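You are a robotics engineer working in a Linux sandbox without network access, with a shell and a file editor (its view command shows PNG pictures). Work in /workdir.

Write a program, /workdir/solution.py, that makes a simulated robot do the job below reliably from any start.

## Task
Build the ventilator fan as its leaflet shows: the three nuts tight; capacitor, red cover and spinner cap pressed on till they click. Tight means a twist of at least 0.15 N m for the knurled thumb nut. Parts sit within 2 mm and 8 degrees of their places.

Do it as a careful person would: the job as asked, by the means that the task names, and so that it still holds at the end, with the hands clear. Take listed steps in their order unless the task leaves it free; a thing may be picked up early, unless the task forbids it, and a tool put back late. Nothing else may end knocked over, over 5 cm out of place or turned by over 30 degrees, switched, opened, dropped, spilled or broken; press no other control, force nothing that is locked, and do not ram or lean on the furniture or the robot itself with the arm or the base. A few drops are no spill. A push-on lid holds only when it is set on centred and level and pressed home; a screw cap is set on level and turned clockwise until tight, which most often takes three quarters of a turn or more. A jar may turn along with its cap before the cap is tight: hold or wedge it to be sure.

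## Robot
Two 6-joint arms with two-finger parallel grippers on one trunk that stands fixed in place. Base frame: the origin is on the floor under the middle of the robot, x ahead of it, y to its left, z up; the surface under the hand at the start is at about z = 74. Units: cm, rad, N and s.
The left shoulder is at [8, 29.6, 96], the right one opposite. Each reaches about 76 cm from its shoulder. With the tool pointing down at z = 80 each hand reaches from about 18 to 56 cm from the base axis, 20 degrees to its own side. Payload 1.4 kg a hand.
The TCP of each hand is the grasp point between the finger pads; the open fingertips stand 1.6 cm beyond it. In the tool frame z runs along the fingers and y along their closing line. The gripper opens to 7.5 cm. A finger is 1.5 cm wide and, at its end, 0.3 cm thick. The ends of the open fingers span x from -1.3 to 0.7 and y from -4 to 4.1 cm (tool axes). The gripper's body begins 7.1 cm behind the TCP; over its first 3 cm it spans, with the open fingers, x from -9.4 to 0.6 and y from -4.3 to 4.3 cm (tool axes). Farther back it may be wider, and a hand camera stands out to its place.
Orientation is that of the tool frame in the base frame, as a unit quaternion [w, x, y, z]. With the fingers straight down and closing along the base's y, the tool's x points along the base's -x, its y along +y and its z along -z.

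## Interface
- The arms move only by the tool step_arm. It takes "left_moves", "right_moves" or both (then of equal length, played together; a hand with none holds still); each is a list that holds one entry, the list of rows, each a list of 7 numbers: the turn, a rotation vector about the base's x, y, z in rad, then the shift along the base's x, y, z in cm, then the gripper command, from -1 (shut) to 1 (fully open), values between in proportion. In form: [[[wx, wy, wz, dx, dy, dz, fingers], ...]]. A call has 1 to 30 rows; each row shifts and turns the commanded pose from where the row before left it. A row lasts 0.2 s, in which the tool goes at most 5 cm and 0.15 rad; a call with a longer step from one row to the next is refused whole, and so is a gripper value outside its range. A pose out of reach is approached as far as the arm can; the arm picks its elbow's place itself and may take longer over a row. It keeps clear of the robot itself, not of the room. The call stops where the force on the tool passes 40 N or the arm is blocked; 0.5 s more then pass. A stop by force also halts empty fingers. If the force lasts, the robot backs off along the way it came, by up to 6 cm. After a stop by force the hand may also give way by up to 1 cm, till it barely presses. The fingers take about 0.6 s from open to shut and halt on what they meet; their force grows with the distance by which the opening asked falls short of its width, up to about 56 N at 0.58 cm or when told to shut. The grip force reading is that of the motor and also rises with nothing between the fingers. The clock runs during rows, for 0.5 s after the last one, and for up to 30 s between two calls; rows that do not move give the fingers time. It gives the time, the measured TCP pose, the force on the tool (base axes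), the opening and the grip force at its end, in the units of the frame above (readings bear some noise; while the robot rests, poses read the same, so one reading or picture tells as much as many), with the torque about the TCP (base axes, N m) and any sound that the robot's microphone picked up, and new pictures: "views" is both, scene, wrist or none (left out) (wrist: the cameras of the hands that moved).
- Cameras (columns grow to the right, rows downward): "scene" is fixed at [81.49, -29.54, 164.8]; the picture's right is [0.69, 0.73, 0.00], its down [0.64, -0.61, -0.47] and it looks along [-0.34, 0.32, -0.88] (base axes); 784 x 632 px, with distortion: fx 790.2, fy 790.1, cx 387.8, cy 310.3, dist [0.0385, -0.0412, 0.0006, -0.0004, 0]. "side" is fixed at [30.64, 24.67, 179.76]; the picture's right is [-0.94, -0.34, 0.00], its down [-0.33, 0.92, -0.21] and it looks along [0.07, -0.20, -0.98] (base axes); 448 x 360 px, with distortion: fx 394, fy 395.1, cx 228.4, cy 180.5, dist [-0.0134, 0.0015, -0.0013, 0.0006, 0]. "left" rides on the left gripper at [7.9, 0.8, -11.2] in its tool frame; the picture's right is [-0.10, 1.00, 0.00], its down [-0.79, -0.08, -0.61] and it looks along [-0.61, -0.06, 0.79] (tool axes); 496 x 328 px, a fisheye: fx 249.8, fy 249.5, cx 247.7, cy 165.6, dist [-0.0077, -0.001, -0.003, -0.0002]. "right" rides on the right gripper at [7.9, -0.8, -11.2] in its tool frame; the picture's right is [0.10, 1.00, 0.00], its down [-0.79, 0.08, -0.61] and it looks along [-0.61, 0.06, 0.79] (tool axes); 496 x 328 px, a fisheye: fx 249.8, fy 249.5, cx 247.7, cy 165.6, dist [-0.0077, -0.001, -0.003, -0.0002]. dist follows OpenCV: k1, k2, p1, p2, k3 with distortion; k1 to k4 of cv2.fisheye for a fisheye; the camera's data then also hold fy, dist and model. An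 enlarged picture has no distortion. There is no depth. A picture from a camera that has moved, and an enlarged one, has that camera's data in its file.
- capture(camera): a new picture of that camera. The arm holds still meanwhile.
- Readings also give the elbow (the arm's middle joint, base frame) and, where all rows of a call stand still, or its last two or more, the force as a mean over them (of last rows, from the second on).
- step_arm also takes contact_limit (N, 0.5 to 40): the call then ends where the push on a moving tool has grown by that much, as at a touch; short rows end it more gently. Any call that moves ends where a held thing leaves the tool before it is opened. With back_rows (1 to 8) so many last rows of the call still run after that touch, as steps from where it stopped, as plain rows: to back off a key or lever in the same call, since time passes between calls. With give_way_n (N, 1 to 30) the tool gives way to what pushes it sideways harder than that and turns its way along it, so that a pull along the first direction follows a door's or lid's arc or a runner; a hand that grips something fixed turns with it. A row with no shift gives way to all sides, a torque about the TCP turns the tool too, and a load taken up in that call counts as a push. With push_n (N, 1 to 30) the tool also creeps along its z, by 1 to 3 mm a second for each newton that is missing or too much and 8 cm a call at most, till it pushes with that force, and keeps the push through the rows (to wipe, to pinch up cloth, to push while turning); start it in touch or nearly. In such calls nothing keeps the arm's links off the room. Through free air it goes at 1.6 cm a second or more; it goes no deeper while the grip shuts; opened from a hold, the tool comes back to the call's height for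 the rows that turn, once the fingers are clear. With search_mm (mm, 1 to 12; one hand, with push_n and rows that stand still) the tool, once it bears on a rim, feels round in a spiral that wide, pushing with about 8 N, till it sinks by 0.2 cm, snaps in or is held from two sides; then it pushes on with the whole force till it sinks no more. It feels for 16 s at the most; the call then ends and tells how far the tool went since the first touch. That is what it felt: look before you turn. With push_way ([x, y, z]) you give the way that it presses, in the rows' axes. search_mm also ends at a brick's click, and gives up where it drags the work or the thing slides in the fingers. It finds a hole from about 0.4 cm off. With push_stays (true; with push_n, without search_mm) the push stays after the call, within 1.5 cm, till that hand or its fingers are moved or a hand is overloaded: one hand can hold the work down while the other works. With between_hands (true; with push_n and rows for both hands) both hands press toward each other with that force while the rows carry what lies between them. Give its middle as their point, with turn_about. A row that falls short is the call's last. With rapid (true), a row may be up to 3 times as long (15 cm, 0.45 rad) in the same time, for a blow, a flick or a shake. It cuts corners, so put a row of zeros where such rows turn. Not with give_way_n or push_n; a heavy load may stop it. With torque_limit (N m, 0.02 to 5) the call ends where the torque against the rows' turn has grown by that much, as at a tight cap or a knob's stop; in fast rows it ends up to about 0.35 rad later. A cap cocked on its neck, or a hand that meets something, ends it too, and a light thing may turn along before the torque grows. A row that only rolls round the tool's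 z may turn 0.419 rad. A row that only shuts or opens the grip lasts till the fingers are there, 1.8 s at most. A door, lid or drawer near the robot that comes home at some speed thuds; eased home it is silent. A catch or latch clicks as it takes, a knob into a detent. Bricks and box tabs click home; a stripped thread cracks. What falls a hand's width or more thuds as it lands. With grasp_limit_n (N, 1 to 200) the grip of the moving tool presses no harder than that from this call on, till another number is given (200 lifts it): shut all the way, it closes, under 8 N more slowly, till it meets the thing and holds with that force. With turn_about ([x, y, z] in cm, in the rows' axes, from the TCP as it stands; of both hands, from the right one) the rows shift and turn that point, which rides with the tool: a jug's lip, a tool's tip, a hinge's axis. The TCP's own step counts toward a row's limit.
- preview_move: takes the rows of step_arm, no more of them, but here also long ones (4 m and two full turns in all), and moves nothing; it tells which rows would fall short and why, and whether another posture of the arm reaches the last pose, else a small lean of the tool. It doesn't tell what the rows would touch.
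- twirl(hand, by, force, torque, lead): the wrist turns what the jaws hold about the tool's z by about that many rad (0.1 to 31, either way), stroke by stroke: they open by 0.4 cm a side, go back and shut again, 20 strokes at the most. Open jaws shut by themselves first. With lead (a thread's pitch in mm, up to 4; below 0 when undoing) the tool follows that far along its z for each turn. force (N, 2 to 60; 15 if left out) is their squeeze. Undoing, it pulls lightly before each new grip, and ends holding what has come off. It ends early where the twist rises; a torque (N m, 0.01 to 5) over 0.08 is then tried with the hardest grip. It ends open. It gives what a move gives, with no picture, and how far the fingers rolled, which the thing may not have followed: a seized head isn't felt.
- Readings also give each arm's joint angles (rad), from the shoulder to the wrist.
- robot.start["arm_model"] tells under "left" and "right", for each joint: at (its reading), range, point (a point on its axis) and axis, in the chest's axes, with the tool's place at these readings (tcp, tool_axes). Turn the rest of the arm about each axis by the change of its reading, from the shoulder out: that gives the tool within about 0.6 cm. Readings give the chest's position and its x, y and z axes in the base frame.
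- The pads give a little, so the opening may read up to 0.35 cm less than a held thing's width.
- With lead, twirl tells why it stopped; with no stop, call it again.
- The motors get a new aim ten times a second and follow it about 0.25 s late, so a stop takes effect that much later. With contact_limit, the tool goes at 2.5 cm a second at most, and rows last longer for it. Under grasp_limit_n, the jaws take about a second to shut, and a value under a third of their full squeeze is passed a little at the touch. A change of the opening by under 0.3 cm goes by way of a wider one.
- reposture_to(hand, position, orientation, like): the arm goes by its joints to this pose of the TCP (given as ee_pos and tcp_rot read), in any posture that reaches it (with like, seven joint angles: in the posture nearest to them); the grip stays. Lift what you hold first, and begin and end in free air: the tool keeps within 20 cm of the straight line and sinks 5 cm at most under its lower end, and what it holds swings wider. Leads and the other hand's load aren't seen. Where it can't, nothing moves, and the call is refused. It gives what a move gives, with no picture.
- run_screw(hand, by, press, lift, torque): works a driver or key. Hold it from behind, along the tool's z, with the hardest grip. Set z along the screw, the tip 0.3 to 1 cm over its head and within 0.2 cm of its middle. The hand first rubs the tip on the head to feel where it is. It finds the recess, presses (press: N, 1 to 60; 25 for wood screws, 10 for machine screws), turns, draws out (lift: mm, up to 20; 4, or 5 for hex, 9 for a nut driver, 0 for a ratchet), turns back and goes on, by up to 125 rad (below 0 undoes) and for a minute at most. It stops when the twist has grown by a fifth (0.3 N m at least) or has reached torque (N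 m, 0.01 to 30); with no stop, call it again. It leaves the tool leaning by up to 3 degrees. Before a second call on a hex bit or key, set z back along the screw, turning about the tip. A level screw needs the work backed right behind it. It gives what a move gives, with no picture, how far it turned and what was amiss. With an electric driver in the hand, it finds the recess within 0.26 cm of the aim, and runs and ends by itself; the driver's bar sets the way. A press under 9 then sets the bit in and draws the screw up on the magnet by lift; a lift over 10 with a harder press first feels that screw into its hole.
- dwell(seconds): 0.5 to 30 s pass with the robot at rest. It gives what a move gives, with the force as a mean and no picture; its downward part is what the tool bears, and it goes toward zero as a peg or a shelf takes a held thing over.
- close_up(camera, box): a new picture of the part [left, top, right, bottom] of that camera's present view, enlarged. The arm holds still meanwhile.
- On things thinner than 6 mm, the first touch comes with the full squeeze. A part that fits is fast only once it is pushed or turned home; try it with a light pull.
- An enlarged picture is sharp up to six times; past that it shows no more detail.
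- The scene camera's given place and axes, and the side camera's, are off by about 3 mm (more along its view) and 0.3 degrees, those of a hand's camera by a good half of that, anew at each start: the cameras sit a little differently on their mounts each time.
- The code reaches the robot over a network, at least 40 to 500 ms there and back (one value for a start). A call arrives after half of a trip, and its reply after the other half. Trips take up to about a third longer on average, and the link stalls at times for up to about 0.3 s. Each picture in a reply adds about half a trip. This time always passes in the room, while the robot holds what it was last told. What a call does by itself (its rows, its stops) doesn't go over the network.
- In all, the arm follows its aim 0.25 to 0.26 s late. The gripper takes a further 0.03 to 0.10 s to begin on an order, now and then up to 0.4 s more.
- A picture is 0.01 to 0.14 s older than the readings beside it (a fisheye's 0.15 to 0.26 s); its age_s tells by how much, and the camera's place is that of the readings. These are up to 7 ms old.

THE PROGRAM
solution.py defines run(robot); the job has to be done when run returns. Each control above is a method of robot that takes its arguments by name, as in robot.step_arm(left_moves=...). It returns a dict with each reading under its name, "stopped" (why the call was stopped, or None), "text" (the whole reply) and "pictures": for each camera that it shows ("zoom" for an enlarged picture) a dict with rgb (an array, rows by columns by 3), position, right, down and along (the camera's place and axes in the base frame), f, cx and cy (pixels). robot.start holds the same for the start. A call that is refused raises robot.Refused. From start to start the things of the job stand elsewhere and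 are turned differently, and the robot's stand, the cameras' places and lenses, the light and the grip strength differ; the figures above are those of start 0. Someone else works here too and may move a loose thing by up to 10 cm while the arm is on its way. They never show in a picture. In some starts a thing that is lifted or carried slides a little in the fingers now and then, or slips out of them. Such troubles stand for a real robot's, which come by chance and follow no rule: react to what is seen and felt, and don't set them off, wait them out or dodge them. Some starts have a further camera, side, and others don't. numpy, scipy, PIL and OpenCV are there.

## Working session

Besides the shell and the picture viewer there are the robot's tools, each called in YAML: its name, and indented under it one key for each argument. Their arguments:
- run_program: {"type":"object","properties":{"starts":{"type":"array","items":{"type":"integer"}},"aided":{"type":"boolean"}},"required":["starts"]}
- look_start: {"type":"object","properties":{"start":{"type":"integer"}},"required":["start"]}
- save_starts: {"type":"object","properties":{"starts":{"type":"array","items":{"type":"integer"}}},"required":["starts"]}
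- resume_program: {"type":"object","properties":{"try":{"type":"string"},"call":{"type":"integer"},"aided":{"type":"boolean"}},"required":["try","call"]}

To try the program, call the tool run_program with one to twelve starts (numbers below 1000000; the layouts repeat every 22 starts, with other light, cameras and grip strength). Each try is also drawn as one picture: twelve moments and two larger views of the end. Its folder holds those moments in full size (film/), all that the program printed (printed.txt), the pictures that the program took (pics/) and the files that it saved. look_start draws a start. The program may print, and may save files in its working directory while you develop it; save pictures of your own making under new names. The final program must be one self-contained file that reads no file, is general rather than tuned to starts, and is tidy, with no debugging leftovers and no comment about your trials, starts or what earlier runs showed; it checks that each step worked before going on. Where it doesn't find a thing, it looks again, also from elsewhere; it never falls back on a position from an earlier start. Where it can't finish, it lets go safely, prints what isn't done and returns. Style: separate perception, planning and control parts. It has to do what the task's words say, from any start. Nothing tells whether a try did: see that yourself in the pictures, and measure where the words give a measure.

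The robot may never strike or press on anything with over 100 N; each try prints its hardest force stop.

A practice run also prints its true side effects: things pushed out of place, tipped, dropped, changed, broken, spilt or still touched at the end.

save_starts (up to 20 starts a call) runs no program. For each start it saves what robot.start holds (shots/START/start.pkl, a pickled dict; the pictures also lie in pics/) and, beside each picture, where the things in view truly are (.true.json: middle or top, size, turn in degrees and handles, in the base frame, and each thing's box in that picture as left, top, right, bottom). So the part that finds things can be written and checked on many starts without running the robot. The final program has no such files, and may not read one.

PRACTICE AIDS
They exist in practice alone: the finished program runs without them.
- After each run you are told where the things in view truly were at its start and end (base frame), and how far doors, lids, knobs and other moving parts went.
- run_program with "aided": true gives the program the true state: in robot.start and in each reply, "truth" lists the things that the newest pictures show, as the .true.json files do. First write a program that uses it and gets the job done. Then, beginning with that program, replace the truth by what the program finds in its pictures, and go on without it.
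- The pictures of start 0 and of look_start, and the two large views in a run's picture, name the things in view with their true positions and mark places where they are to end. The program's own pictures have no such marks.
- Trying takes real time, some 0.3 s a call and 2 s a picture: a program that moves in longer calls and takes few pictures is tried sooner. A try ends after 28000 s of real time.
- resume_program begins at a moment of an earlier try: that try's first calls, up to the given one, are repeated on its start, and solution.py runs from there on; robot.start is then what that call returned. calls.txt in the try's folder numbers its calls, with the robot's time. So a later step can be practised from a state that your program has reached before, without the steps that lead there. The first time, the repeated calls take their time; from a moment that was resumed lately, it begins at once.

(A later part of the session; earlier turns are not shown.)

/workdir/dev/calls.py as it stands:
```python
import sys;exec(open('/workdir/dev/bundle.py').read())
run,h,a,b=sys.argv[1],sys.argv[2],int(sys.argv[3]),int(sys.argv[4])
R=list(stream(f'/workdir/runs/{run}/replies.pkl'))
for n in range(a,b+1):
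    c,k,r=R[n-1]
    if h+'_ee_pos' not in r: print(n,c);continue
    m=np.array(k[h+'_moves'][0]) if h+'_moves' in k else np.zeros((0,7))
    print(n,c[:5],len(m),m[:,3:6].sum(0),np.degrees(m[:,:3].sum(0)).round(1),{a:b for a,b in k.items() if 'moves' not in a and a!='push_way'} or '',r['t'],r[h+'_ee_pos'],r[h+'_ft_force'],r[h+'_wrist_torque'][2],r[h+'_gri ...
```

run_program:
  starts: [329,330,331,332,334,335,336,337,338,339,346,351]

```text
start 329: the program ran to its end; ended at 2255 s after 1466 calls; force stops 0; side effects: none; picture: runs/022_start329/film.png
truly, at the start (base frame, cm): ventilator frame middle [44.9, -25.6, 77.3], turned -134.0 degrees; long distance tube middle [51.5, -16.4, 76.0], turned -21.0 degrees; long distance tube middle [63.8, -20.1, 77.2], turned 174.0 degrees; long distance tube middle [43.4, -47.2, 76.0], turned 57.0 degrees; red-sealed bearing middle [47.2, -1.2, 74.4], turned 12.0 degrees; red-sealed bearing middle [68.8, -28.0, 74.4], turned -175.0 degrees; small wound stator middle [46.9, -41.9, 75.9], turned -64.0 degrees; cage rotor middle [73.3, -16.8, 80.2], turned -56.0 degrees; nylon spacer middle [33.5, -16.9, 74.5], turned 111.0 degrees; three-eared end shield middle [30.9, -57.8, 75.4], turned -120.0 degrees; shaft collar middle [61.9, -27.8, 74.4], turned -77.0 degrees; fan propeller middle [56.6, -35.8, 75.1], turned -135.0 degrees; porcelain fuse carrier middle [61.8, 5.4, 75.0], turned -89.0 degrees; knurled thumb nut middle [63.1, -7.5, 75.9], turned 17.0 degrees; knurled thumb nut middle [73.5, -24.8, 74.7], turned 168.0 degrees; knurled thumb nut middle [45.1, -9.5, 74.7], turned -132.0 degrees
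truly, at the end (base frame, cm): ventilator frame middle [37.1, 0.0, 77.3], turned -115.0 degrees; long distance tube middle [41.0, 2.7, 77.4], turned 35.0 degrees; long distance tube middle [37.4, -4.7, 77.4], turned -136.0 degrees; long distance tube middle [32.7, 2.1, 77.4], turned 62.0 degrees; red-sealed bearing middle [37.1, 0.0, 80.0], turned 132.0 degrees; red-sealed bearing middle [37.1, 0.0, 75.6], turned -94.0 degrees; small wound stator middle [37.1, 0.0, 77.5], turned -2.0 degrees; cage rotor middle [37.1, 0.0, 80.2], turned -16.0 degrees; nylon spacer middle [37.1, 0.0, 79.1], turned 83.0 degrees; three-eared end shield middle [37.2, -1.1, 79.6], turned 5.0 degrees; shaft collar middle [37.1, 0.0, 81.8], turned -54.0 degrees; fan propeller middle [36.8, 0.1, 83.4], turned 171.0 degrees; porcelain fuse carrier middle [30.0, -3.0, 76.1], turned -115.0 degrees; knurled thumb nut middle [41.0, 2.8, 80.5], turned -66.0 degrees; knurled thumb nut middle [37.5, -4.7, 80.5], turned -133.0 degrees; knurled thumb nut middle [32.8, 2.1, 80.5], turned -142.0 degrees
Setback: the board is not to be seen.
Setback: the board is not to be seen.
Setback: the board is not to be seen.
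Setback: the board is not to be seen.
Setback: no way to set the red cover in.
Setback: the tube is not where it was.
Setback: the bearing is not where it was.
The fan is built.

start 330: the program ran to its end; ended at 1444 s after 869 calls; force stops 0; side effects: none; picture: runs/022_start330/film.png
truly, at the start (base frame, cm): ventilator frame middle [48.7, 5.4, 77.3], turned -85.0 degrees; long distance tube middle [44.1, 23.8, 77.2], turned 116.0 degrees; long distance tube middle [36.3, 39.3, 76.0], turned 39.0 degrees; long distance tube middle [53.5, 38.4, 76.0], turned -97.0 degrees; red-sealed bearing middle [26.8, 1.8, 74.4], turned -151.0 degrees; red-sealed bearing middle [43.9, 40.8, 74.4], turned -86.0 degrees; small wound stator middle [38.9, -34.7, 75.9], turned -81.0 degrees; cage rotor middle [67.2, 35.0, 79.0], turned 93.0 degrees; nylon spacer middle [37.4, 10.4, 74.5], turned -52.0 degrees; three-eared end shield middle [53.1, -19.2, 75.4], turned -81.0 degrees; shaft collar middle [35.9, 16.8, 74.4], turned -13.0 degrees; fan propeller middle [64.9, 3.5, 75.1], turned -87.0 degrees; porcelain fuse carrier middle [38.4, -10.8, 75.0], turned 134.0 degrees; knurled thumb nut middle [55.5, 19.2, 75.9], turned -164.0 degrees; knurled thumb nut middle [49.4, 36.1, 74.7], turned -12.0 degrees; knurled thumb nut middle [69.1, 20.6, 74.7], turned 33.0 degrees
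truly, at the end (base frame, cm): ventilator frame middle [38.1, 0.2, 77.3], turned -25.0 degrees; long distance tube middle [36.1, -4.1, 77.4], turned 21.0 degrees; long distance tube middle [42.8, 0.6, 77.4], turned 23.0 degrees; long distance tube middle [35.4, 4.2, 77.4], turned 168.0 degrees; red-sealed bearing middle [38.1, 0.2, 80.0], turned 152.0 degrees; red-sealed bearing middle [38.1, 0.2, 75.6], turned -150.0 degrees; small wound stator middle [38.1, 0.2, 77.5], turned -55.0 degrees; cage rotor middle [38.1, 0.2, 80.2], turned 39.0 degrees; nylon spacer middle [38.1, 0.2, 79.1], turned -137.0 degrees; three-eared end shield middle [37.7, -0.8, 79.6], turned -25.0 degrees; shaft collar middle [38.1, 0.2, 81.8], turned -38.0 degrees; fan propeller middle [38.2, 0.0, 83.4], turned -69.0 degrees; porcelain fuse carrier middle [41.1, -6.9, 76.1], turned 154.0 degrees; knurled thumb nut middle [42.9, 0.6, 80.5], turned -103.0 degrees; knurled thumb nut middle [36.1, -4.1, 80.5], turned 168.0 degrees; knurled thumb nut middle [35.4, 4.2, 80.5], turned -48.0 degrees
Setback: the fingers do not get to the spinner cap.
Setback: the fingers do not get to the spinner cap.
Setback: the fingers do not get to the spinner cap.
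The fan is built.

start 331: the program ran to its end; ended at 1740 s after 999 calls; force stops 0; side effects: none; picture: runs/022_start331/film.png
truly, at the start (base frame, cm): ventilator frame middle [47.8, -17.6, 77.3], turned 90.0 degrees; long distance tube middle [55.6, 15.2, 77.2], turned 163.0 degrees; long distance tube middle [45.7, 0.5, 76.0], turned 123.0 degrees; long distance tube middle [59.2, 15.4, 77.2], turned -178.0 degrees; red-sealed bearing middle [69.3, 10.7, 74.4], turned 154.0 degrees; red-sealed bearing middle [47.1, 26.6, 75.2], turned 16.0 degrees; small wound stator middle [44.2, -33.2, 75.9], turned -91.0 degrees; cage rotor middle [39.2, 28.0, 79.0], turned -114.0 degrees; nylon spacer middle [43.5, -6.3, 74.5], turned 64.0 degrees; three-eared end shield middle [57.9, -37.3, 75.4], turned 147.0 degrees; shaft collar middle [49.6, 0.8, 74.4], turned -39.0 degrees; fan propeller middle [63.5, -0.3, 75.1], turned -90.0 degrees; porcelain fuse carrier middle [36.5, 15.8, 75.0], turned -173.0 degrees; knurled thumb nut middle [51.7, -3.5, 74.7], turned -175.0 degrees; knurled thumb nut middle [54.2, 4.6, 74.7], turned 139.0 degrees; knurled thumb nut middle [34.9, 2.7, 74.7], turned 112.0 degrees
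truly, at the end (base frame, cm): ventilator frame middle [33.8, -0.4, 77.3], turned 90.0 degrees; long distance tube middle [31.4, 3.8, 77.4], turned -127.0 degrees; long distance tube middle [38.6, -0.4, 77.4], turned -157.0 degrees; long distance tube middle [31.4, -4.6, 77.4], turned 102.0 degrees; red-sealed bearing middle [33.8, -0.4, 75.6], turned 103.0 degrees; small wound stator middle [33.8, -0.4, 77.5], turned -51.0 degrees; cage rotor middle [33.8, -0.4, 80.2], turned -154.0 degrees; nylon spacer middle [33.8, -0.5, 79.1], turned 83.0 degrees; three-eared end shield middle [33.3, -1.4, 79.6], turned -30.0 degrees; shaft collar middle [33.8, -0.4, 81.8], turned 92.0 degrees; fan propeller middle [33.9, -0.7, 83.4], turned -64.0 degrees; porcelain fuse carrier middle [38.9, 5.4, 76.1], turned 90.0 degrees; knurled thumb nut middle [38.6, -0.4, 80.5], turned -117.0 degrees; knurled thumb nut middle [31.4, -4.6, 80.5], turned -94.0 degrees; knurled thumb nut middle [31.3, 3.7, 80.5], turned 65.0 degrees; spinner cap middle [33.8, -0.4, 85.5], turned 38.0 degrees
Setback: no way to take the bearing.
The fan is built.

start 332: the program ran to its end; ended at 1822 s after 984 calls; force stops 0; side effects: none; picture: runs/022_start332/film.png
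truly, at the start (base frame, cm): ventilator frame middle [49.3, -3.0, 77.3], turned -90.0 degrees; long distance tube middle [59.7, 15.8, 77.2], turned -170.0 degrees; long distance tube middle [56.6, 10.9, 76.0], turned 125.0 degrees; long distance tube middle [37.7, 3.4, 76.0], turned -55.0 degrees; red-sealed bearing middle [31.6, -1.0, 74.4], turned -130.0 degrees; red-sealed bearing middle [31.5, 5.9, 74.4], turned -71.0 degrees; small wound stator middle [38.3, -31.7, 75.9], turned -7.0 degrees; cage rotor middle [49.6, 32.6, 79.0], turned 19.0 degrees; nylon spacer middle [71.8, 31.3, 74.5], turned -111.0 degrees; three-eared end shield middle [50.0, -23.0, 75.4], turned 97.0 degrees; shaft collar middle [61.5, 31.4, 74.4], turned -27.0 degrees; fan propeller middle [64.4, -3.7, 75.1], turned -4.0 degrees; porcelain fuse carrier middle [37.7, 24.5, 75.0], turned -124.0 degrees; knurled thumb nut middle [43.0, 16.1, 75.9], turned 26.0 degrees; knurled thumb nut middle [54.9, 34.9, 74.7], turned -27.0 degrees; knurled thumb nut middle [43.4, 30.5, 74.7], turned -144.0 degrees
truly, at the end (base frame, cm): ventilator frame middle [35.0, -4.4, 77.3], turned -70.0 degrees; long distance tube middle [35.9, 0.3, 77.4], turned 108.0 degrees; long distance tube middle [38.7, -7.5, 77.4], turned -104.0 degrees; long distance tube middle [30.5, -6.1, 77.4], turned -14.0 degrees; red-sealed bearing middle [35.0, -4.5, 75.6], turned -131.0 degrees; red-sealed bearing middle [35.1, -4.5, 80.0], turned -119.0 degrees; small wound stator middle [35.0, -4.4, 77.5], turned 76.0 degrees; cage rotor middle [35.0, -4.5, 80.2], turned -33.0 degrees; three-eared end shield middle [35.3, -3.4, 79.6], turned 170.0 degrees; shaft collar middle [35.0, -4.5, 81.8], turned -68.0 degrees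; fan propeller middle [35.3, -4.4, 83.4], turned 18.0 degrees; porcelain fuse carrier middle [32.1, -11.7, 76.1], turned -70.0 degrees; knurled thumb nut middle [35.8, 0.3, 80.5], turned -91.0 degrees; knurled thumb nut middle [30.5, -6.1, 80.5], turned -119.0 degrees; knurled thumb nut middle [38.7, -7.5, 80.5], turned 139.0 degrees; spinner cap middle [35.0, -4.5, 85.5], turned -132.0 degrees
The fan is built.

start 334: the program ran to its end; ended at 1830 s after 934 calls; force stops 0; side effects: none; picture: runs/022_start334/film.png
truly, at the start (base frame, cm): ventilator frame middle [30.5, -7.2, 77.3], turned 106.0 degrees; long distance tube middle [39.0, 5.4, 76.0], turned 56.0 degrees; long distance tube middle [57.8, -14.0, 76.0], turned 124.0 degrees; long distance tube middle [45.4, -17.7, 76.0], turned -65.0 degrees; red-sealed bearing middle [51.9, 1.2, 74.4], turned 89.0 degrees; red-sealed bearing middle [47.9, 0.4, 74.4], turned 175.0 degrees; small wound stator middle [35.6, -30.3, 75.9], turned 22.0 degrees; cage rotor middle [67.7, 8.3, 79.0], turned 2.0 degrees; nylon spacer middle [33.3, 7.6, 74.5], turned -23.0 degrees; three-eared end shield middle [60.7, -32.1, 75.4], turned -168.0 degrees; shaft collar middle [39.8, 26.4, 74.4], turned 148.0 degrees; fan propeller middle [65.3, -5.2, 75.1], turned -90.0 degrees; porcelain fuse carrier middle [36.1, 19.3, 75.0], turned -114.0 degrees; knurled thumb nut middle [51.1, 18.7, 75.9], turned 37.0 degrees; knurled thumb nut middle [52.5, -12.9, 74.7], turned -65.0 degrees; knurled thumb nut middle [50.5, 8.0, 75.9], turned -116.0 degrees
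truly, at the end (base frame, cm): ventilator frame middle [33.5, -4.7, 77.3], turned 85.0 degrees; long distance tube middle [31.5, -0.3, 77.4], turned 78.0 degrees; long distance tube middle [30.8, -8.6, 77.4], turned 48.0 degrees; long distance tube middle [38.3, -5.1, 77.4], turned -69.0 degrees; red-sealed bearing middle [33.5, -4.7, 80.0], turned 160.0 degrees; red-sealed bearing middle [33.6, -4.7, 75.6], turned 81.0 degrees; small wound stator middle [33.5, -4.6, 77.5], turned 47.0 degrees; cage rotor middle [33.6, -4.7, 80.2], turned -37.0 degrees; nylon spacer middle [33.5, -4.7, 79.1], turned -37.0 degrees; three-eared end shield middle [33.1, -3.6, 79.6], turned -155.0 degrees; shaft collar middle [33.6, -4.7, 81.8], turned 94.0 degrees; fan propeller middle [33.6, -4.9, 83.4], turned -79.0 degrees; porcelain fuse carrier middle [39.1, 0.7, 76.1], turned -94.0 degrees; knurled thumb nut middle [31.5, -0.3, 80.5], turned -74.0 degrees; knurled thumb nut middle [38.3, -5.1, 80.5], turned -122.0 degrees; knurled thumb nut middle [30.8, -8.6, 80.5], turned -106.0 degrees
Setback: no good grip on the bearing.
Setback: no good grip on the end shield.
The fan is built.

start 335: the program ran to its end; ended at 1503 s after 915 calls; force stops 0; side effects: none; picture: runs/022_start335/film.png
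truly, at the start (base frame, cm): ventilator frame middle [44.6, -4.4, 77.3], turned 36.0 degrees; long distance tube middle [60.3, 8.5, 76.0], turned 165.0 degrees; long distance tube middle [36.6, 32.0, 76.0], turned 29.0 degrees; long distance tube middle [70.6, 26.8, 76.0], turned 81.0 degrees; red-sealed bearing middle [30.1, 0.9, 74.4], turned -93.0 degrees; red-sealed bearing middle [32.2, 19.2, 74.4], turned -51.0 degrees; small wound stator middle [48.9, -29.2, 75.9], turned 87.0 degrees; cage rotor middle [49.4, 32.7, 79.0], turned 173.0 degrees; nylon spacer middle [42.8, 26.1, 75.7], turned 124.0 degrees; three-eared end shield middle [64.3, -14.4, 75.4], turned -82.0 degrees; shaft collar middle [62.0, 33.0, 74.4], turned 156.0 degrees; fan propeller middle [65.3, -0.2, 75.1], turned -90.0 degrees; porcelain fuse carrier middle [61.6, 27.2, 76.2], turned -114.0 degrees; knurled thumb nut middle [54.4, 15.6, 75.9], turned 139.0 degrees; knurled thumb nut middle [37.8, 15.6, 74.7], turned -137.0 degrees; knurled thumb nut middle [38.4, -19.3, 74.7], turned 180.0 degrees
truly, at the end (base frame, cm): ventilator frame middle [33.2, 0.0, 77.3], turned -23.0 degrees; long distance tube middle [38.0, 0.5, 77.4], turned -176.0 degrees; long distance tube middle [31.3, -4.4, 77.4], turned -73.0 degrees; long distance tube middle [30.4, 3.9, 77.4], turned 48.0 degrees; red-sealed bearing middle [33.2, 0.0, 80.0], turned -95.0 degrees; red-sealed bearing middle [33.2, 0.0, 75.6], turned -86.0 degrees; small wound stator middle [33.2, -0.1, 77.5], turned 123.0 degrees; cage rotor middle [33.2, 0.0, 80.2], turned 131.0 degrees; nylon spacer middle [33.2, 0.0, 79.1], turned 102.0 degrees; three-eared end shield middle [32.8, -1.0, 79.6], turned -23.0 degrees; shaft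 collar middle [33.2, 0.0, 81.8], turned 122.0 degrees; fan propeller middle [33.4, -0.3, 83.4], turned -57.0 degrees; porcelain fuse carrier middle [36.5, -7.1, 76.1], turned 157.0 degrees; knurled thumb nut middle [38.0, 0.5, 80.5], turned -161.0 degrees; knurled thumb nut middle [30.3, 3.8, 80.5], turned 135.0 degrees; knurled thumb nut middle [31.3, -4.4, 80.5], turned -156.0 degrees
The fan is built.

start 336: the program ran to its end; ended at 1524 s after 932 calls; force stops 0; side effects: none; picture: runs/022_start336/film.png
truly, at the start (base frame, cm): ventilator frame middle [31.7, -7.0, 77.3], turned -130.0 degrees; long distance tube middle [64.7, 13.8, 77.2], turned -126.0 degrees; long distance tube middle [47.4, 26.2, 76.0], turned 78.0 degrees; long distance tube middle [54.3, -18.0, 76.0], turned 17.0 degrees; red-sealed bearing middle [63.9, 3.3, 74.4], turned -34.0 degrees; red-sealed bearing middle [47.3, 3.5, 74.4], turned 38.0 degrees; small wound stator middle [31.9, -28.1, 75.9], turned 64.0 degrees; cage rotor middle [64.7, 24.9, 79.0], turned -153.0 degrees; nylon spacer middle [31.2, 21.6, 74.5], turned -169.0 degrees; three-eared end shield middle [49.7, -32.2, 75.4], turned 91.0 degrees; shaft collar middle [51.9, 3.8, 74.4], turned 135.0 degrees; fan propeller middle [57.9, -7.2, 75.1], turned 171.0 degrees; porcelain fuse carrier middle [50.4, 29.7, 75.0], turned 156.0 degrees; knurled thumb nut middle [61.1, 30.3, 74.7], turned 20.0 degrees; knurled thumb nut middle [56.6, 26.6, 74.7], turned 154.0 degrees; knurled thumb nut middle [38.6, 29.6, 74.7], turned -112.0 degrees
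truly, at the end (base frame, cm): ventilator frame middle [32.4, 0.1, 77.3], turned -49.0 degrees; long distance tube middle [31.6, 4.8, 77.4], turned 173.0 degrees; long distance tube middle [37.0, -1.5, 77.4], turned 48.0 degrees; long distance tube middle [28.7, -3.0, 77.4], turned 7.0 degrees; red-sealed bearing middle [32.4, 0.1, 80.0], turned -23.0 degrees; red-sealed bearing middle [32.4, 0.1, 75.6], turned 59.0 degrees; small wound stator middle [32.4, 0.1, 77.5], turned 135.0 degrees; cage rotor middle [32.4, 0.1, 80.2], turned 157.0 degrees; nylon spacer middle [32.4, 0.1, 79.1], turned 142.0 degrees; three-eared end shield middle [32.2, 1.2, 79.6], turned -169.0 degrees; shaft collar middle [32.4, 0.1, 81.8], turned -134.0 degrees; fan propeller middle [32.2, 0.0, 83.4], turned -165.0 degrees; porcelain fuse carrier middle [32.2, -7.7, 76.1], turned 131.0 degrees; knurled thumb nut middle [31.5, 4.8, 80.5], turned -94.0 degrees; knurled thumb nut middle [36.9, -1.5, 80.5], turned 79.0 degrees; knurled thumb nut middle [28.8, -3.0, 80.5], turned 89.0 degrees
Setback: the nut is not where it was.
The fan is built.

start 337: the program ran to its end; ended at 1590 s after 1026 calls; force stops 1, the hardest at 40 N; side effects: none; picture: runs/022_start337/film.png
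truly, at the start (base frame, cm): ventilator frame middle [46.6, -11.6, 77.3], turned -6.0 degrees; long distance tube middle [39.7, 20.1, 77.2], turned -162.0 degrees; long distance tube middle [45.0, 4.2, 76.0], turned -82.0 degrees; long distance tube middle [57.4, 14.2, 77.2], turned 31.0 degrees; red-sealed bearing middle [33.5, -1.7, 74.4], turned 68.0 degrees; red-sealed bearing middle [50.9, 28.5, 74.4], turned -105.0 degrees; small wound stator middle [47.0, -42.9, 75.9], turned 108.0 degrees; cage rotor middle [36.3, 12.5, 79.0], turned -23.0 degrees; nylon spacer middle [34.8, 21.4, 74.5], turned 129.0 degrees; three-eared end shield middle [63.0, -32.1, 75.4], turned 145.0 degrees; shaft collar middle [57.1, 26.0, 74.4], turned -22.0 degrees; fan propeller middle [64.2, -0.6, 75.1], turned 95.0 degrees; porcelain fuse carrier middle [65.6, 22.0, 76.2], turned -174.0 degrees; knurled thumb nut middle [33.0, -10.3, 74.7], turned 133.0 degrees; knurled thumb nut middle [45.9, 28.3, 74.7], turned 114.0 degrees; knurled thumb nut middle [68.1, 18.5, 74.7], turned 41.0 degrees
truly, at the end (base frame, cm): ventilator frame middle [35.3, -0.1, 77.3], turned -25.0 degrees; long distance tube middle [40.1, 0.3, 77.4], turned -158.0 degrees; long distance tube middle [33.3, -4.4, 77.4], turned -156.0 degrees; long distance tube middle [32.6, 3.9, 77.4], turned -102.0 degrees; red-sealed bearing middle [35.4, -0.1, 80.0], turned 66.0 degrees; small wound stator middle [35.4, -0.1, 77.5], turned 163.0 degrees; cage rotor middle [35.4, -0.1, 80.2], turned -39.0 degrees; nylon spacer middle [35.4, -0.1, 79.1], turned 114.0 degrees; three-eared end shield middle [34.8, 0.9, 79.6], turned -146.0 degrees; fan propeller middle [35.3, 0.2, 83.4], turned 117.0 degrees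; porcelain fuse carrier middle [38.3, -7.3, 76.1], turned 155.0 degrees; knurled thumb nut middle [32.6, 3.9, 80.5], turned 23.0 degrees; knurled thumb nut middle [33.3, -4.4, 80.5], turned -23.0 degrees; knurled thumb nut middle [40.1, 0.3, 80.5], turned -28.0 degrees; spinner cap middle [35.4, -0.1, 85.5], turned 54.0 degrees; run capacitor middle [27.7, -1.8, 77.2], turned 42.0 degrees
Setback: the bearing is not where it was.
Setback: the nut is not in its place.
The fan is built.

start 338: the program ran to its end; ended at 1639 s after 944 calls; force stops 0; side effects: none; picture: runs/022_start338/film.png
truly, at the start (base frame, cm): ventilator frame middle [49.3, -6.6, 77.3], turned -92.0 degrees; long distance tube middle [50.6, 30.0, 76.0], turned -145.0 degrees; long distance tube middle [35.2, 22.1, 76.0], turned 94.0 degrees; long distance tube middle [54.5, 28.9, 76.0], turned 66.0 degrees; red-sealed bearing middle [27.2, -2.8, 74.4], turned -67.0 degrees; red-sealed bearing middle [51.9, 21.2, 75.6], turned -13.0 degrees; small wound stator middle [23.6, -20.0, 75.9], turned -144.0 degrees; cage rotor middle [42.3, 8.4, 80.2], turned -54.0 degrees; nylon spacer middle [70.3, 11.7, 74.5], turned -50.0 degrees; three-eared end shield middle [43.5, -38.1, 75.4], turned 159.0 degrees; shaft collar middle [64.5, 27.1, 74.4], turned 37.0 degrees; fan propeller middle [64.9, -4.6, 75.1], turned -92.0 degrees; porcelain fuse carrier middle [55.6, 6.0, 76.2], turned 12.0 degrees; knurled thumb nut middle [64.1, 19.1, 75.9], turned -2.0 degrees; knurled thumb nut middle [38.4, -17.6, 74.7], turned -166.0 degrees; knurled thumb nut middle [35.4, 10.7, 74.7], turned 175.0 degrees
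truly, at the end (base frame, cm): ventilator frame middle [36.8, -4.6, 77.3], turned -92.0 degrees; long distance tube middle [39.4, -0.5, 77.4], turned 102.0 degrees; long distance tube middle [32.0, -4.5, 77.4], turned 92.0 degrees; long distance tube middle [39.1, -8.8, 77.4], turned -119.0 degrees; red-sealed bearing middle [36.8, -4.7, 80.0], turned -137.0 degrees; red-sealed bearing middle [36.8, -4.6, 75.6], turned -24.0 degrees; small wound stator middle [36.8, -4.6, 77.5], turned -125.0 degrees; cage rotor middle [36.8, -4.7, 80.2], turned -57.0 degrees; three-eared end shield middle [35.7, -4.6, 79.6], turned -92.0 degrees; shaft collar middle [36.8, -4.7, 81.8], turned 26.0 degrees; fan propeller middle [36.8, -4.9, 83.4], turned -86.0 degrees; porcelain fuse carrier middle [31.4, -10.2, 76.1], turned -92.0 degrees; knurled thumb nut middle [39.4, -0.5, 80.5], turned -73.0 degrees; knurled thumb nut middle [32.0, -4.4, 80.5], turned 137.0 degrees; knurled thumb nut middle [39.1, -8.8, 80.5], turned 26.0 degrees; spinner cap middle [36.8, -4.7, 85.5], turned 28.0 degrees
The fan is built.

start 339: the program ran to its end; ended at 2602 s after 1609 calls; force stops 0; side effects: vf nut2 is still touched; picture: runs/022_start339/film.png
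truly, at the start (base frame, cm): ventilator frame middle [49.2, -7.6, 77.3], turned -86.0 degrees; long distance tube middle [62.5, 12.1, 77.2], turned 167.0 degrees; long distance tube middle [68.9, 15.9, 76.0], turned -5.0 degrees; long distance tube middle [53.4, 24.9, 76.0], turned -36.0 degrees; red-sealed bearing middle [47.3, 35.9, 74.4], turned 114.0 degrees; red-sealed bearing middle [34.9, 3.8, 74.4], turned -70.0 degrees; small wound stator middle [28.7, -25.6, 75.9], turned 54.0 degrees; cage rotor middle [46.5, 26.2, 79.0], turned 103.0 degrees; nylon spacer middle [27.8, 10.8, 74.5], turned 53.0 degrees; three-eared end shield middle [56.6, -27.5, 75.4], turned 105.0 degrees; shaft collar middle [56.9, 28.0, 74.4], turned -87.0 degrees; fan propeller middle [65.2, -7.7, 75.1], turned -90.0 degrees; porcelain fuse carrier middle [69.8, -19.4, 75.0], turned -34.0 degrees; knurled thumb nut middle [36.0, 21.9, 74.7], turned -137.0 degrees; knurled thumb nut middle [68.6, 12.3, 74.7], turned -174.0 degrees; knurled thumb nut middle [35.0, -7.7, 74.7], turned 122.0 degrees
truly, at the end (base frame, cm): ventilator frame middle [34.9, -0.7, 77.3], turned -126.0 degrees; long distance tube middle [34.4, -5.5, 77.4], turned -169.0 degrees; long distance tube middle [39.3, 1.2, 77.4], turned 21.0 degrees; long distance tube middle [31.0, 2.2, 77.4], turned -3.0 degrees; red-sealed bearing middle [34.9, -0.7, 80.0], turned 78.0 degrees; red-sealed bearing middle [34.9, -0.7, 75.6], turned -85.0 degrees; small wound stator middle [34.9, -0.7, 77.5], turned 95.0 degrees; cage rotor middle [34.9, -0.7, 80.2], turned 57.0 degrees; nylon spacer middle [34.9, -0.7, 79.1], turned 46.0 degrees; three-eared end shield middle [34.0, 0.0, 79.6], turned -126.0 degrees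; shaft collar middle [56.9, 28.0, 74.4], turned -87.0 degrees; fan propeller middle [65.2, -7.7, 75.1], turned -90.0 degrees; porcelain fuse carrier middle [27.3, -2.3, 76.1], turned 53.0 degrees; knurled thumb nut middle [34.4, -5.4, 80.5], turned -106.0 degrees; knurled thumb nut middle [31.1, 2.2, 80.5], turned 140.0 degrees; knurled thumb nut middle [34.3, -5.2, 83.1], turned 166.0 degrees
Setback: the nut slipped out of the fingers.
Setback: the nut slipped out of the fingers.
Setback: the nut is not in its place.
Setback: the nut does not go in.
Setback: the nut does not go in.
Setback: the nut does not go in.
Setback: the nut does not go in.
CRASH py", line 2223, in send
    reply = self.link.call("step_arm", **{f"{self.side}_moves": [moves]}, **options)
  File "solution.py", line 3071, in _recorded
    if r.get('t',0)>LIMIT[0]: raise RuntimeError('time cap')
                              ^^^^^^^^^^^^^^^^^^^^^^^^^^^^^^
RuntimeError: time cap

start 346: the program ran to its end; ended at 1557 s after 892 calls; force stops 0; side effects: none; picture: runs/022_start346/film.png
truly, at the start (base frame, cm): ventilator frame middle [57.7, -29.0, 77.3], turned 79.0 degrees; long distance tube middle [46.6, 10.9, 77.2], turned -161.0 degrees; long distance tube middle [40.0, 28.8, 76.0], turned 50.0 degrees; long distance tube middle [60.5, 18.6, 77.2], turned 22.0 degrees; red-sealed bearing middle [49.8, -8.1, 74.4], turned -93.0 degrees; red-sealed bearing middle [73.1, 17.1, 74.4], turned 46.0 degrees; small wound stator middle [38.6, -21.8, 75.9], turned -141.0 degrees; cage rotor middle [54.5, 28.0, 79.0], turned -82.0 degrees; nylon spacer middle [65.4, 3.5, 74.5], turned 164.0 degrees; three-eared end shield middle [33.4, -8.7, 75.4], turned -24.0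 degrees; shaft collar middle [50.5, 11.4, 75.6], turned 119.0 degrees; fan propeller middle [61.1, -5.9, 75.1], turned -91.0 degrees; porcelain fuse carrier middle [34.7, 18.6, 75.0], turned 143.0 degrees; knurled thumb nut middle [47.3, 30.1, 74.7], turned -26.0 degrees; knurled thumb nut middle [59.3, 28.3, 74.7], turned -143.0 degrees; knurled thumb nut middle [36.2, 10.1, 74.7], turned -14.0 degrees
truly, at the end (base frame, cm): ventilator frame middle [33.3, -4.3, 77.3], turned 98.0 degrees; long distance tube middle [30.4, -0.6, 77.4], turned 178.0 degrees; long distance tube middle [38.1, -3.7, 77.4], turned 50.0 degrees; long distance tube middle [31.5, -8.8, 77.4], turned -59.0 degrees; red-sealed bearing middle [33.3, -4.3, 75.6], turned -35.0 degrees; red-sealed bearing middle [33.3, -4.3, 80.0], turned 30.0 degrees; small wound stator middle [33.3, -4.3, 77.5], turned -132.0 degrees; cage rotor middle [33.3, -4.3, 80.2], turned -134.0 degrees; three-eared end shield middle [32.9, -5.3, 79.6], turned -21.0 degrees; shaft collar middle [33.3, -4.3, 81.8], turned 87.0 degrees; fan propeller middle [33.3, -4.6, 83.4], turned -86.0 degrees; porcelain fuse carrier middle [37.6, 2.2, 76.1], turned 99.0 degrees; knurled thumb nut middle [38.0, -3.6, 80.5], turned -59.0 degrees; knurled thumb nut middle [31.5, -8.8, 80.5], turned -160.0 degrees; knurled thumb nut middle [30.3, -0.6, 80.5], turned -80.0 degrees; spinner cap middle [33.3, -4.3, 85.5], turned -78.0 degrees
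The fan is built.

start 351: the program ran to its end; ended at 1610 s after 946 calls; force stops 0; side effects: none; picture: runs/022_start351/film.png
truly, at the start (base frame, cm): ventilator frame middle [44.9, -25.6, 77.3], turned -134.0 degrees; long distance tube middle [51.5, -16.4, 76.0], turned -21.0 degrees; long distance tube middle [63.8, -20.1, 77.2], turned 174.0 degrees; long distance tube middle [43.4, -47.2, 76.0], turned 57.0 degrees; red-sealed bearing middle [47.2, -1.2, 74.4], turned 12.0 degrees; red-sealed bearing middle [68.8, -28.0, 74.4], turned -175.0 degrees; small wound stator middle [46.9, -41.9, 75.9], turned -64.0 degrees; cage rotor middle [73.3, -16.8, 80.2], turned -56.0 degrees; nylon spacer middle [33.5, -16.9, 74.5], turned 111.0 degrees; three-eared end shield middle [30.9, -57.8, 75.4], turned -120.0 degrees; shaft collar middle [61.9, -27.8, 74.4], turned -77.0 degrees; fan propeller middle [56.6, -35.8, 75.1], turned -135.0 degrees; porcelain fuse carrier middle [61.8, 5.4, 75.0], turned -89.0 degrees; knurled thumb nut middle [63.1, -7.5, 75.9], turned 17.0 degrees; knurled thumb nut middle [73.5, -24.8, 74.7], turned 168.0 degrees; knurled thumb nut middle [45.1, -9.5, 74.7], turned -132.0 degrees
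truly, at the end (base frame, cm): ventilator frame middle [35.8, -0.2, 77.3], turned -114.0 degrees; long distance tube middle [36.3, -5.0, 77.4], turned -15.0 degrees; long distance tube middle [39.7, 2.6, 77.4], turned -70.0 degrees; long distance tube middle [31.4, 1.7, 77.4], turned 63.0 degrees; red-sealed bearing middle [35.8, -0.2, 75.6], turned 108.0 degrees; red-sealed bearing middle [35.8, -0.2, 80.0], turned -107.0 degrees; small wound stator middle [35.8, -0.2, 77.5], turned -8.0 degrees; cage rotor middle [35.8, -0.2, 80.2], turned -11.0 degrees; nylon spacer middle [35.8, -0.2, 79.1], turned 115.0 degrees; three-eared end shield middle [35.9, -1.3, 79.6], turned 6.0 degrees; shaft collar middle [35.8, -0.2, 81.8], turned -41.0 degrees; fan propeller middle [35.6, -0.2, 83.4], turned 172.0 degrees; porcelain fuse carrier middle [28.7, -3.4, 76.1], turned -114.0 degrees; knurled thumb nut middle [39.7, 2.6, 80.5], turned -52.0 degrees; knurled thumb nut middle [36.3, -5.0, 80.5], turned 160.0 degrees; knurled thumb nut middle [31.4, 1.8, 80.5], turned 138.0 degrees
Setback: the red cover is not where it was.
The fan is built.
```

```bash
cd /workdir; n=$(grep -m1 SETBACK runs/022_start339/trace.txt | cut -d' ' -f1); awk -v a=$((n-30)) -v b=$((n+200)) '$1>=a && $1<=b' runs/022_start339/trace.txt | grep -v "turn \|torque grew\|fit frame\|unload" | cut -c1-170 | head -120
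```

```text
550 914   pass_gate 5.56 1.98
551 914    fit end shield s0.46 sh0.87 d [ 0.01 -0.01 -0.  ] [0.  0.  0.1] chi0
551 914    fit end shield s0.35 sh0.88 d [ 0.01 -0.01 -0.01] [-0.1  0.  -1.5] chi0
551 914    fit end shield s0.36 sh0.87 d [ 0.01 -0.01 -0.01] [-0.2  0.  -2.1] chi0
553 914    fit rotor s0.30 sh0.04 d [ 0. -0.  0.] [-0.6 -2.8 -1. ] chi6
559 924    close_in 6 [-0.05  0.1   0.13] 0.3
562 928    lower 1.98 -> True
562 928      h 1.77 F [0.2, -0.3, -0.1]
562 928   pass_gate 1.28 0.00
563 930    close_in 1 [-0.    0.09  0.29] 0.1
565 932    lower 0.00 -> True
565 932      h 0.01 F [-2.1, -1.9, 1.7]
565 932  let_go R
569 936    fit end shield s0.43 sh0.92 d [0.01 0.02 0.03] [0.5 0.1 0.4] chi0
569 936   misfit -> 0.03 0.01
569 936  secure -> True
569 936 DONE end shield cpu 80
569 936 fit
569 936  take Fitting L nut[36.2 23.1 74. ] cost 0.2 tilt0 w2.2 o3.8
572 946   fit nut s0.40 sh1.00 d [-0.02 -0.2   0.05] [-0.  0.  0.] chi0
576 952   close_in 4 [ 0.1  -0.01  0.05] 0.1
579 954   fit nut s0.36 sh0.84 d [0.08 0.01 0.06] [ 0.1  1.  -0. ] chi1
579 954  held w2.08 [-0.22 -0.04 -0.12 -0.   -0.02  0.  ]
579 954  set_in Fitting L nut[36.2 22.9 75.5] cost 0.2 tilt0 w2.2 o3.8
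580 957   !! step_arm stopped in row 8 (left hand): the held thing left the tool; the commanded pose is now the measured one
580 957   SETBACK the nut slipped out of the fingers
580 957 recover 
581 959  find_frame False
581 959 fit
581 959  take Fitting L nut[36.5 32.5 74. ] cost 0.2 tilt0 w2.2 o3.8
583 961   fit nut s0.38 sh1.00 d [ 0.02 -0.02  0.01] [ 0.   0.1 -0. ] chi0
587 967   close_in 4 [ 0.14  0.   -0.03] 0.2
590 970   fit nut s0.40 sh0.82 d [-0.03  0.02 -0.06] [-0.2  0.8 -0. ] chi0
590 970  held w2.05 [-0.15  0.06  0.09 -0.01 -0.01  0.  ]
590 970  set_in Fitting L nut[36.4 32.5 75.5] cost 0.2 tilt0 w2.2 o3.8
591 973   !! step_arm stopped in row 9 (left hand): the held thing left the tool; the commanded pose is now the measured one
591 973   SETBACK the nut slipped out of the fingers
591 973 recover 
592 974  find_frame False
592 974 fit
592 974  take Errand L nut[69.1 13.1 74. ] cost 1.3 tilt39 w2.2 o3.8
594 979   fit nut s0.45 sh0.96 d [-0.64  0.02  0.11] [-0.  -0.1  0. ] chi1
600 988   close_in 5 [0.04 0.09 0.04] 0.3
604 992   fit nut s0.35 sh0.91 d [-0.03  0.02 -0.1 ] [ 0.1  0.1 -0. ] chi0
604 992   fit nut s0.35 sh0.91 d [-0.01  0.01 -0.11] [ 0.1  0.1 -0. ] chi0
604 992  held w2.07 [ 0.01 -0.07  0.06 -0.   -0.   -0.  ]
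604 992  put_down L [45.5 32.5 74. ]
606 998   fit nut s0.32 sh0.91 d [-0.01  0.01  0.01] [-0.1  0.4 -0. ] chi0
606 998   fit nut s0.32 sh0.91 d [-0.01  0.01  0.01] [-0.   0.4  0. ] chi0
608 1001   close_in 2 [ 0.15 -0.05  0.1 ] 0.4
609 1002   let_go L
612 1005   fit nut s0.38 sh1.00 d [ 0.25 -0.14  0.13] [ 0.1 -0.4  0. ] chi2
612 1005  take Fitting L nut[45.8 32.4 74. ] cost 0.2 tilt0 w2.2 o3.8
614 1011   fit nut s0.39 sh1.00 d [ 0.09  0.2  -0.05] [ 0.   0.1 -0. ] chi1
618 1016   close_in 4 [0.12 0.07 0.01] 0.6
621 1019   fit nut s0.34 sh0.80 d [-0.07  0.04 -0.05] [-0.2  1.1 -0. ] chi1
621 1019   fit nut s0.38 sh0.81 d [ 0.01  0.03 -0.17] [-0.4  1.7 -0. ] chi0
621 1019  held w2.02 [-0.15 -0.05  0.05 -0.   -0.01  0.  ]
621 1019  set_in Fitting L nut[45.5 32.5 75.2] cost 0.2 tilt0 w2.2 o3.8
622 1025   pass_gate 0.93 0.45
623 1025    fit nut s0.39 sh0.81 d [ 0.02  0.02 -0.04] [ 0.9  1.3 -0. ] chi0
628 1031    close_in 4 [0.02 0.01 0.07] 0.1
629 1033     wiggle 6
630 1036     wiggle 9
631 1040    lower 0.45 -> False
631 1040      h 1.02 F [0.8, -0.4, 4.8]
634 1042    fit nut s0.38 sh0.82 d [ 0.02  0.01 -0.01] [0.1 0.2 0. ] chi0
641 1051    close_in 6 [-0.    0.01  0.12] 0.9
642 1053     wiggle 6
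643 1056     wiggle 9
644 1060    lower 0.45 -> False
644 1060      h 0.92 F [0.8, -1.4, 5.8]
646 1061    fit nut s0.37 sh0.82 d [ 0.02  0.02 -0.01] [0.1 0.1 0. ] chi0
649 1065    close_in 2 [-0.08  0.1  -0.08] 0.3
650 1066     wiggle 6
651 1070     wiggle 9
652 1073    lower 0.45 -> False
652 1073      h 0.96 F [0.9, 0.4, 4.6]
654 1074    fit nut s0.37 sh0.82 d [ 0.03  0.01 -0.02] [0.1 0.1 0. ] chi0
658 1079    close_in 3 [-0.06 -0.04 -0.  ] 0.4
659 1081    lower 0.45 -> True
659 1081      h 0.65 F [1.5, -1.4, 3.3]
659 1081  let_go L
661 1084  screw_on
670 1105    close_in 5 [-0.08  0.04  0.02] 0.1
670 1105   reach_nut -> 2.44
719 1223 DONE nut cpu 88
719 1223 fit
719 1223  survey
730 1230  room leaflet[73.6 -7.7 74. ] propeller[65.6 -6.9 74. ] collar[57.4 29.2 74. ] nut[34.  18.4 74. ] nut[36.1 37.1 74. ] missing []
730 1230  take Fitting L nut[34.  18.4 74. ] cost 0.3 tilt0 w2.2 o3.8
733 1240   fit nut s0.32 sh1.00 d [-0.42  0.14 -0.07] [-0. -0.  0.] chi1
737 1245   close_in 4 [ 0.04  0.03 -0.  ] 0.2
740 1248   fit nut s0.27 sh0.81 d [-0.04  0.09 -0.06] [-0.2 -0.5 -0. ] chi1
740 1248   fit nut s0.29 sh0.82 d [ 0.13 -0.02 -0.26] [-2.  -5.4 -0. ] chi1
740 1248  held w2.03 [ 0.01 -0.14  0.07  0.01  0.01 -0.  ]
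740 1248  set_in Fitting L nut[33.2 18.8 75.4] cost 0.3 tilt0 w2.2 o3.8
741 1254   pass_gate 0.93 0.45
742 1254    fit nut s0.26 sh0.81 d [ 0.06  0.04 -0.02] [-0.2 -0.2 -0. ] chi0
742 1254    fit nut s0.27 sh0.81 d [0.01 0.09 0.01] [ 3.4  3.3 -0. ] chi1
748 1262    close_in 5 [0.13 0.04 0.32] 0.2
749 1263     wiggle 6
750 1267     wiggle 9
751 1270    lower 0.45 -> False
751 1270      h 0.83 F [-3.6, 4.2, 1.4]
753 1272    fit nut s0.26 sh0.81 d [ 0.05  0.04 -0.02] [ 0.2  0.2 -0. ] chi0
753 1272    fit nut s0.27 sh0.80 d [0.01 0.09 0.01] [3.8 3.6 0. ] chi1
755 1274    close_in 1 [ 0.21 -0.31  0.07] 1.2
756 1276     wiggle 6
757 1279    lower 0.45 -> True
757 1279      h 0.17 F [0.3, -1.0, -1.3]
757 1279  let_go L
759 1282  screw_on
767 1294    close_in 6 [-0.03 -0.01  0.03] 0.8
767 1294   reach_nut -> 2.97
771 1302  survey
```

```bash
cd /workdir; awk '$1>=767 && $1<=1010' runs/022_start339/trace.txt | grep -v "torque grew\|unload\|fit nut" | awk '/turn /{n++; if(n>6 && n%8) next} {print}' | cut -c1-200 | head -90; python dev/calls.py 022_start339 left 757 772 | cut -c1-170
```

```text
767 1294    close_in 6 [-0.03 -0.01  0.03] 0.8
767 1294   reach_nut -> 2.97
768 1297   turn 2.97 False False turns 0.47 w1.18 T [0.13, 0.12, 0.12] F [4.0, -8.1, 2.9] e [-0.12  0.03 -0.13] frame [34.98 -0.01] -126.0
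771 1302  survey
784 1313   fit frame s0.43 sh0.46 d [ 0.06 -0.01  0.  ] [ 0.  -0.  -0.7] chi0
784 1313  room leaflet[73.6 -7.7 74. ] propeller[65.6 -6.9 74. ] collar[57.4 29.2 74. ] nut[36.1 37.1 74. ] missing [nut]
784 1313  SETBACK the nut is not in its place
784 1313 recover 
784 1313  find_frame False
784 1313 fit
784 1313  take Fitting L nut[36.1 37.1 74. ] cost 2.0 tilt0 w2.2 o3.8
792 1329   close_in 4 [ 0.11  0.01 -0.06] 0.3
795 1332  held w2.01 [-0.13 -0.11  0.07  0.   -0.   -0.  ]
795 1332  set_in Fitting L nut[35.5 37.6 75.6] cost 4.8 tilt0 w2.2 o3.8
796 1339   pass_gate 0.93 0.45
798 1339    fit frame s0.50 sh0.32 d [-0.01  0.02  0.  ] [-0.   0.  -0.1] chi0
805 1350    close_in 7 [-0.01  0.12 -0.21] 1.0
806 1351     wiggle 6
807 1354     wiggle 9
808 1358    lower 0.45 -> False
808 1358      h 1.28 F [-0.6, 1.2, 5.8]
812 1361    fit frame s0.51 sh0.32 d [-0.14 -0.01  0.  ] [-0.   0.  -0.1] chi0
817 1368    close_in 5 [-0.    0.04 -0.22] 0.4
818 1369     wiggle 6
819 1373     wiggle 9
820 1376    lower 0.45 -> False
820 1376      h 1.27 F [-2.6, 3.1, 3.6]
823 1378    fit frame s0.49 sh0.31 d [-0.03 -0.04  0.  ] [-0. -0.  0.] chi0
827 1384    close_in 4 [-0.   -0.04 -0.19] 0.3
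828 1385     wiggle 6
829 1389     wiggle 9
830 1392    lower 0.45 -> False
830 1392      h 1.34 F [0.7, -1.3, 5.2]
834 1395    fit frame s0.50 sh0.32 d [ 0.02 -0.04  0.03] [-0.  -0.  -0.1] chi0
842 1406    close_in 8 [-0.08  0.1  -0.13] 0.8
843 1408     wiggle 6
844 1411     wiggle 9
845 1414    lower 0.45 -> False
845 1414      h 1.28 F [0.5, -0.2, 5.1]
849 1417    fit frame s0.49 sh0.30 d [ 0.08  0.1  -0.01] [-0.   0.   0.1] chi0
855 1426    close_in 6 [-0.04  0.09 -0.15] 0.2
856 1427     wiggle 6
857 1431     wiggle 9
858 1434    lower 0.45 -> False
858 1434      h 1.26 F [-3.2, 5.0, 3.7]
861 1436    fit frame s0.50 sh0.31 d [-0.09 -0.1  -0.01] [-0.  -0.  -0.1] chi0
865 1442    close_in 4 [ 0.04 -0.03 -0.06] 0.1
866 1443     wiggle 6
867 1447     wiggle 9
868 1450    lower 0.45 -> False
868 1450      h 1.30 F [-1.3, 2.4, 3.9]
872 1453    fit frame s0.47 sh0.29 d [0.17 0.08 0.02] [-0.   0.   0.2] chi1
879 1463    close_in 7 [-0.03  0.06 -0.08] 0.4
880 1465     wiggle 6
881 1468     wiggle 9
882 1472    lower 0.45 -> False
882 1472      h 1.29 F [-2.6, 1.3, 1.0]
886 1474    fit frame s0.52 sh0.32 d [-0.06  0.03  0.01] [-0.   0.  -0.1] chi0
891 1482    close_in 5 [ 0.02 -0.1  -0.09] 0.2
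892 1483     wiggle 6
893 1487     wiggle 9
894 1490    lower 0.45 -> False
894 1490      h 1.26 F [4.6, -6.6, 3.0]
897 1492    fit frame s0.50 sh0.29 d [-0.    0.05 -0.03] [-0.   0.   0.1] chi0
901 1498    close_in 4 [-0.   -0.   -0.11] 0.4
902 1499     wiggle 6
903 1503     wiggle 9
904 1506    lower 0.45 -> False
904 1506      h 1.22 F [-1.5, 3.7, 1.6]
908 1509    fit frame s0.51 sh0.33 d [-0.06 -0.14  0.04] [-0.  -0.  -0.3] chi1
914 1518    close_in 6 [ 0.02 -0.03 -0.01] 0.2
915 1519     wiggle 6
916 1523     wiggle 9
917 1526    lower 0.45 -> False
917 1526      h 1.19 F [0.0, 1.0, 2.1]
920 1528    fit frame s0.50 sh0.31 d [-0.04  0.04 -0.02] [-0.   0.   0.1] chi0
924 1534    close_in 4 [0.01 0.06 0.  ] 0.2
925 1535     wiggle 6
926 1539     wiggle 9
927 1542    lower 0.45 -> False
927 1542      h 1.19 F [0.1, 1.5, 3.3]
931 1545    fit frame s0.50 sh0.32 d [ 0.02  0.04 -0.03] [-0.  0.  0.] chi0
937 1554    close_in 6 [ 0.07  0.   -0.04] 0.3
938 1555     wiggle 6
939 1559     wiggle 9
940 1562    lower 0.45 -> False
940 1562      h 1.19 F [-1.0, 0.9, 3.2]
940 1562    SETBACK the nut does not go in
940 1562 recover 
942 1566  put_down L [36.5 32.5 74. ]
757 step_ 14 [-0. -0.  0.] [0. 0. 0.]  1279.0 [33.42, -7.55, 82.61] [0.3, -1.0, -1.3] -0.03 2.03 
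758 step_ 2 [0. 0. 0.] [0. 0. 0.]  1280.3 [33.46, -7.54, 82.62] [1.3, -1.0, -1.1] 0.0 3.63 
759 step_ 5 [-0.02  0.    3.1 ] [ 0.1  0.1 -0. ]  1282.1 [33.68, -7.76, 86.23] [6.4, -9.6, 1.5] -0.06 3.63 
760 step_ 12 [-0.26  0.32 -0.6 ] [-4.2  4.1 59.9]  1285.5 [33.13, -7.21, 85.19] [7.2, -10.4, 0.0] -0.09 3.37 
761 close_up
762 step_ 3 [ 0.47 -0.24 -0.56] [-0.3 -0.8  0.5]  1287.2 [33.5, -7.53, 85.0] [-0.2, 0.2, 0.3] -0.01 3.37 
763 step_ 3 [ 0.13  0.04 -0.46] [ 0.3 -0.   0.3]  1288.5 [33.73, -7.57, 84.84] [-0.4, 0.5, 0.8] -0.01 3.37 
764 step_ 3 [-0.01  0.07 -0.42] [ 0. -0.  0.]  1289.8 [33.75, -7.55, 84.42] [0.0, -1.3, 0.2] -0.02 3.37 
765 step_ 3 [ 0.    0.06 -0.4 ] [ 0. -0.  0.]  1291.1 [33.75, -7.49, 83.95] [-1.1, 1.1, 0.2] 0.0 3.37 
766 step_ 3 [-0.03 -0.01 -0.39] [-0.  0. -0.]  1292.5 [33.79, -7.5, 83.7] [-0.7, 0.6, 1.5] -0.02 3.37 
767 step_ 3 [-0.05  0.01 -0.53] [-0.  0. -0.]  1293.8 [33.72, -7.46, 83.14] [-0.1, 0.0, 1.4] 0.05 3.37 
768 step_ 13 [-0.18 -0.69 -0.19] [   8.8  -14.  -169.1] {'torque_limit': 0.26, 'rapid': True} 1297.3 [33.69, -8.17, 83.52] [4.0, -8.1, 2.9] 0.12 1.18 
769 step_ 2 [0. 0. 0.] [0. 0. 0.]  1298.6 [33.57, -8.12, 83.3] [-0.1, 0.5, 1.1] 0.03 3.39 
770 step_ 5 [ 0.11 -0.02  3.26] [-0.2  0.1 -0. ]  1300.3 [33.6, -8.03, 85.18] [0.7, -0.6, -1.4] 0.03 3.39 
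771 step_ 3 [ 0.07 -0.13  1.37] [-1.  -0.4  0.1]  1301.6 [33.77, -8.19, 86.83] [2.2, -2.5, -0.8] 0.03 3.39 
772 step_ 30 [-7.48 38.7  17.7 ] [-13.7   3.2 157.1]  1308.5 [26.48, 30.51, 105.03] [2.7, -1.1, 2.5] 0.01 3.39 
```

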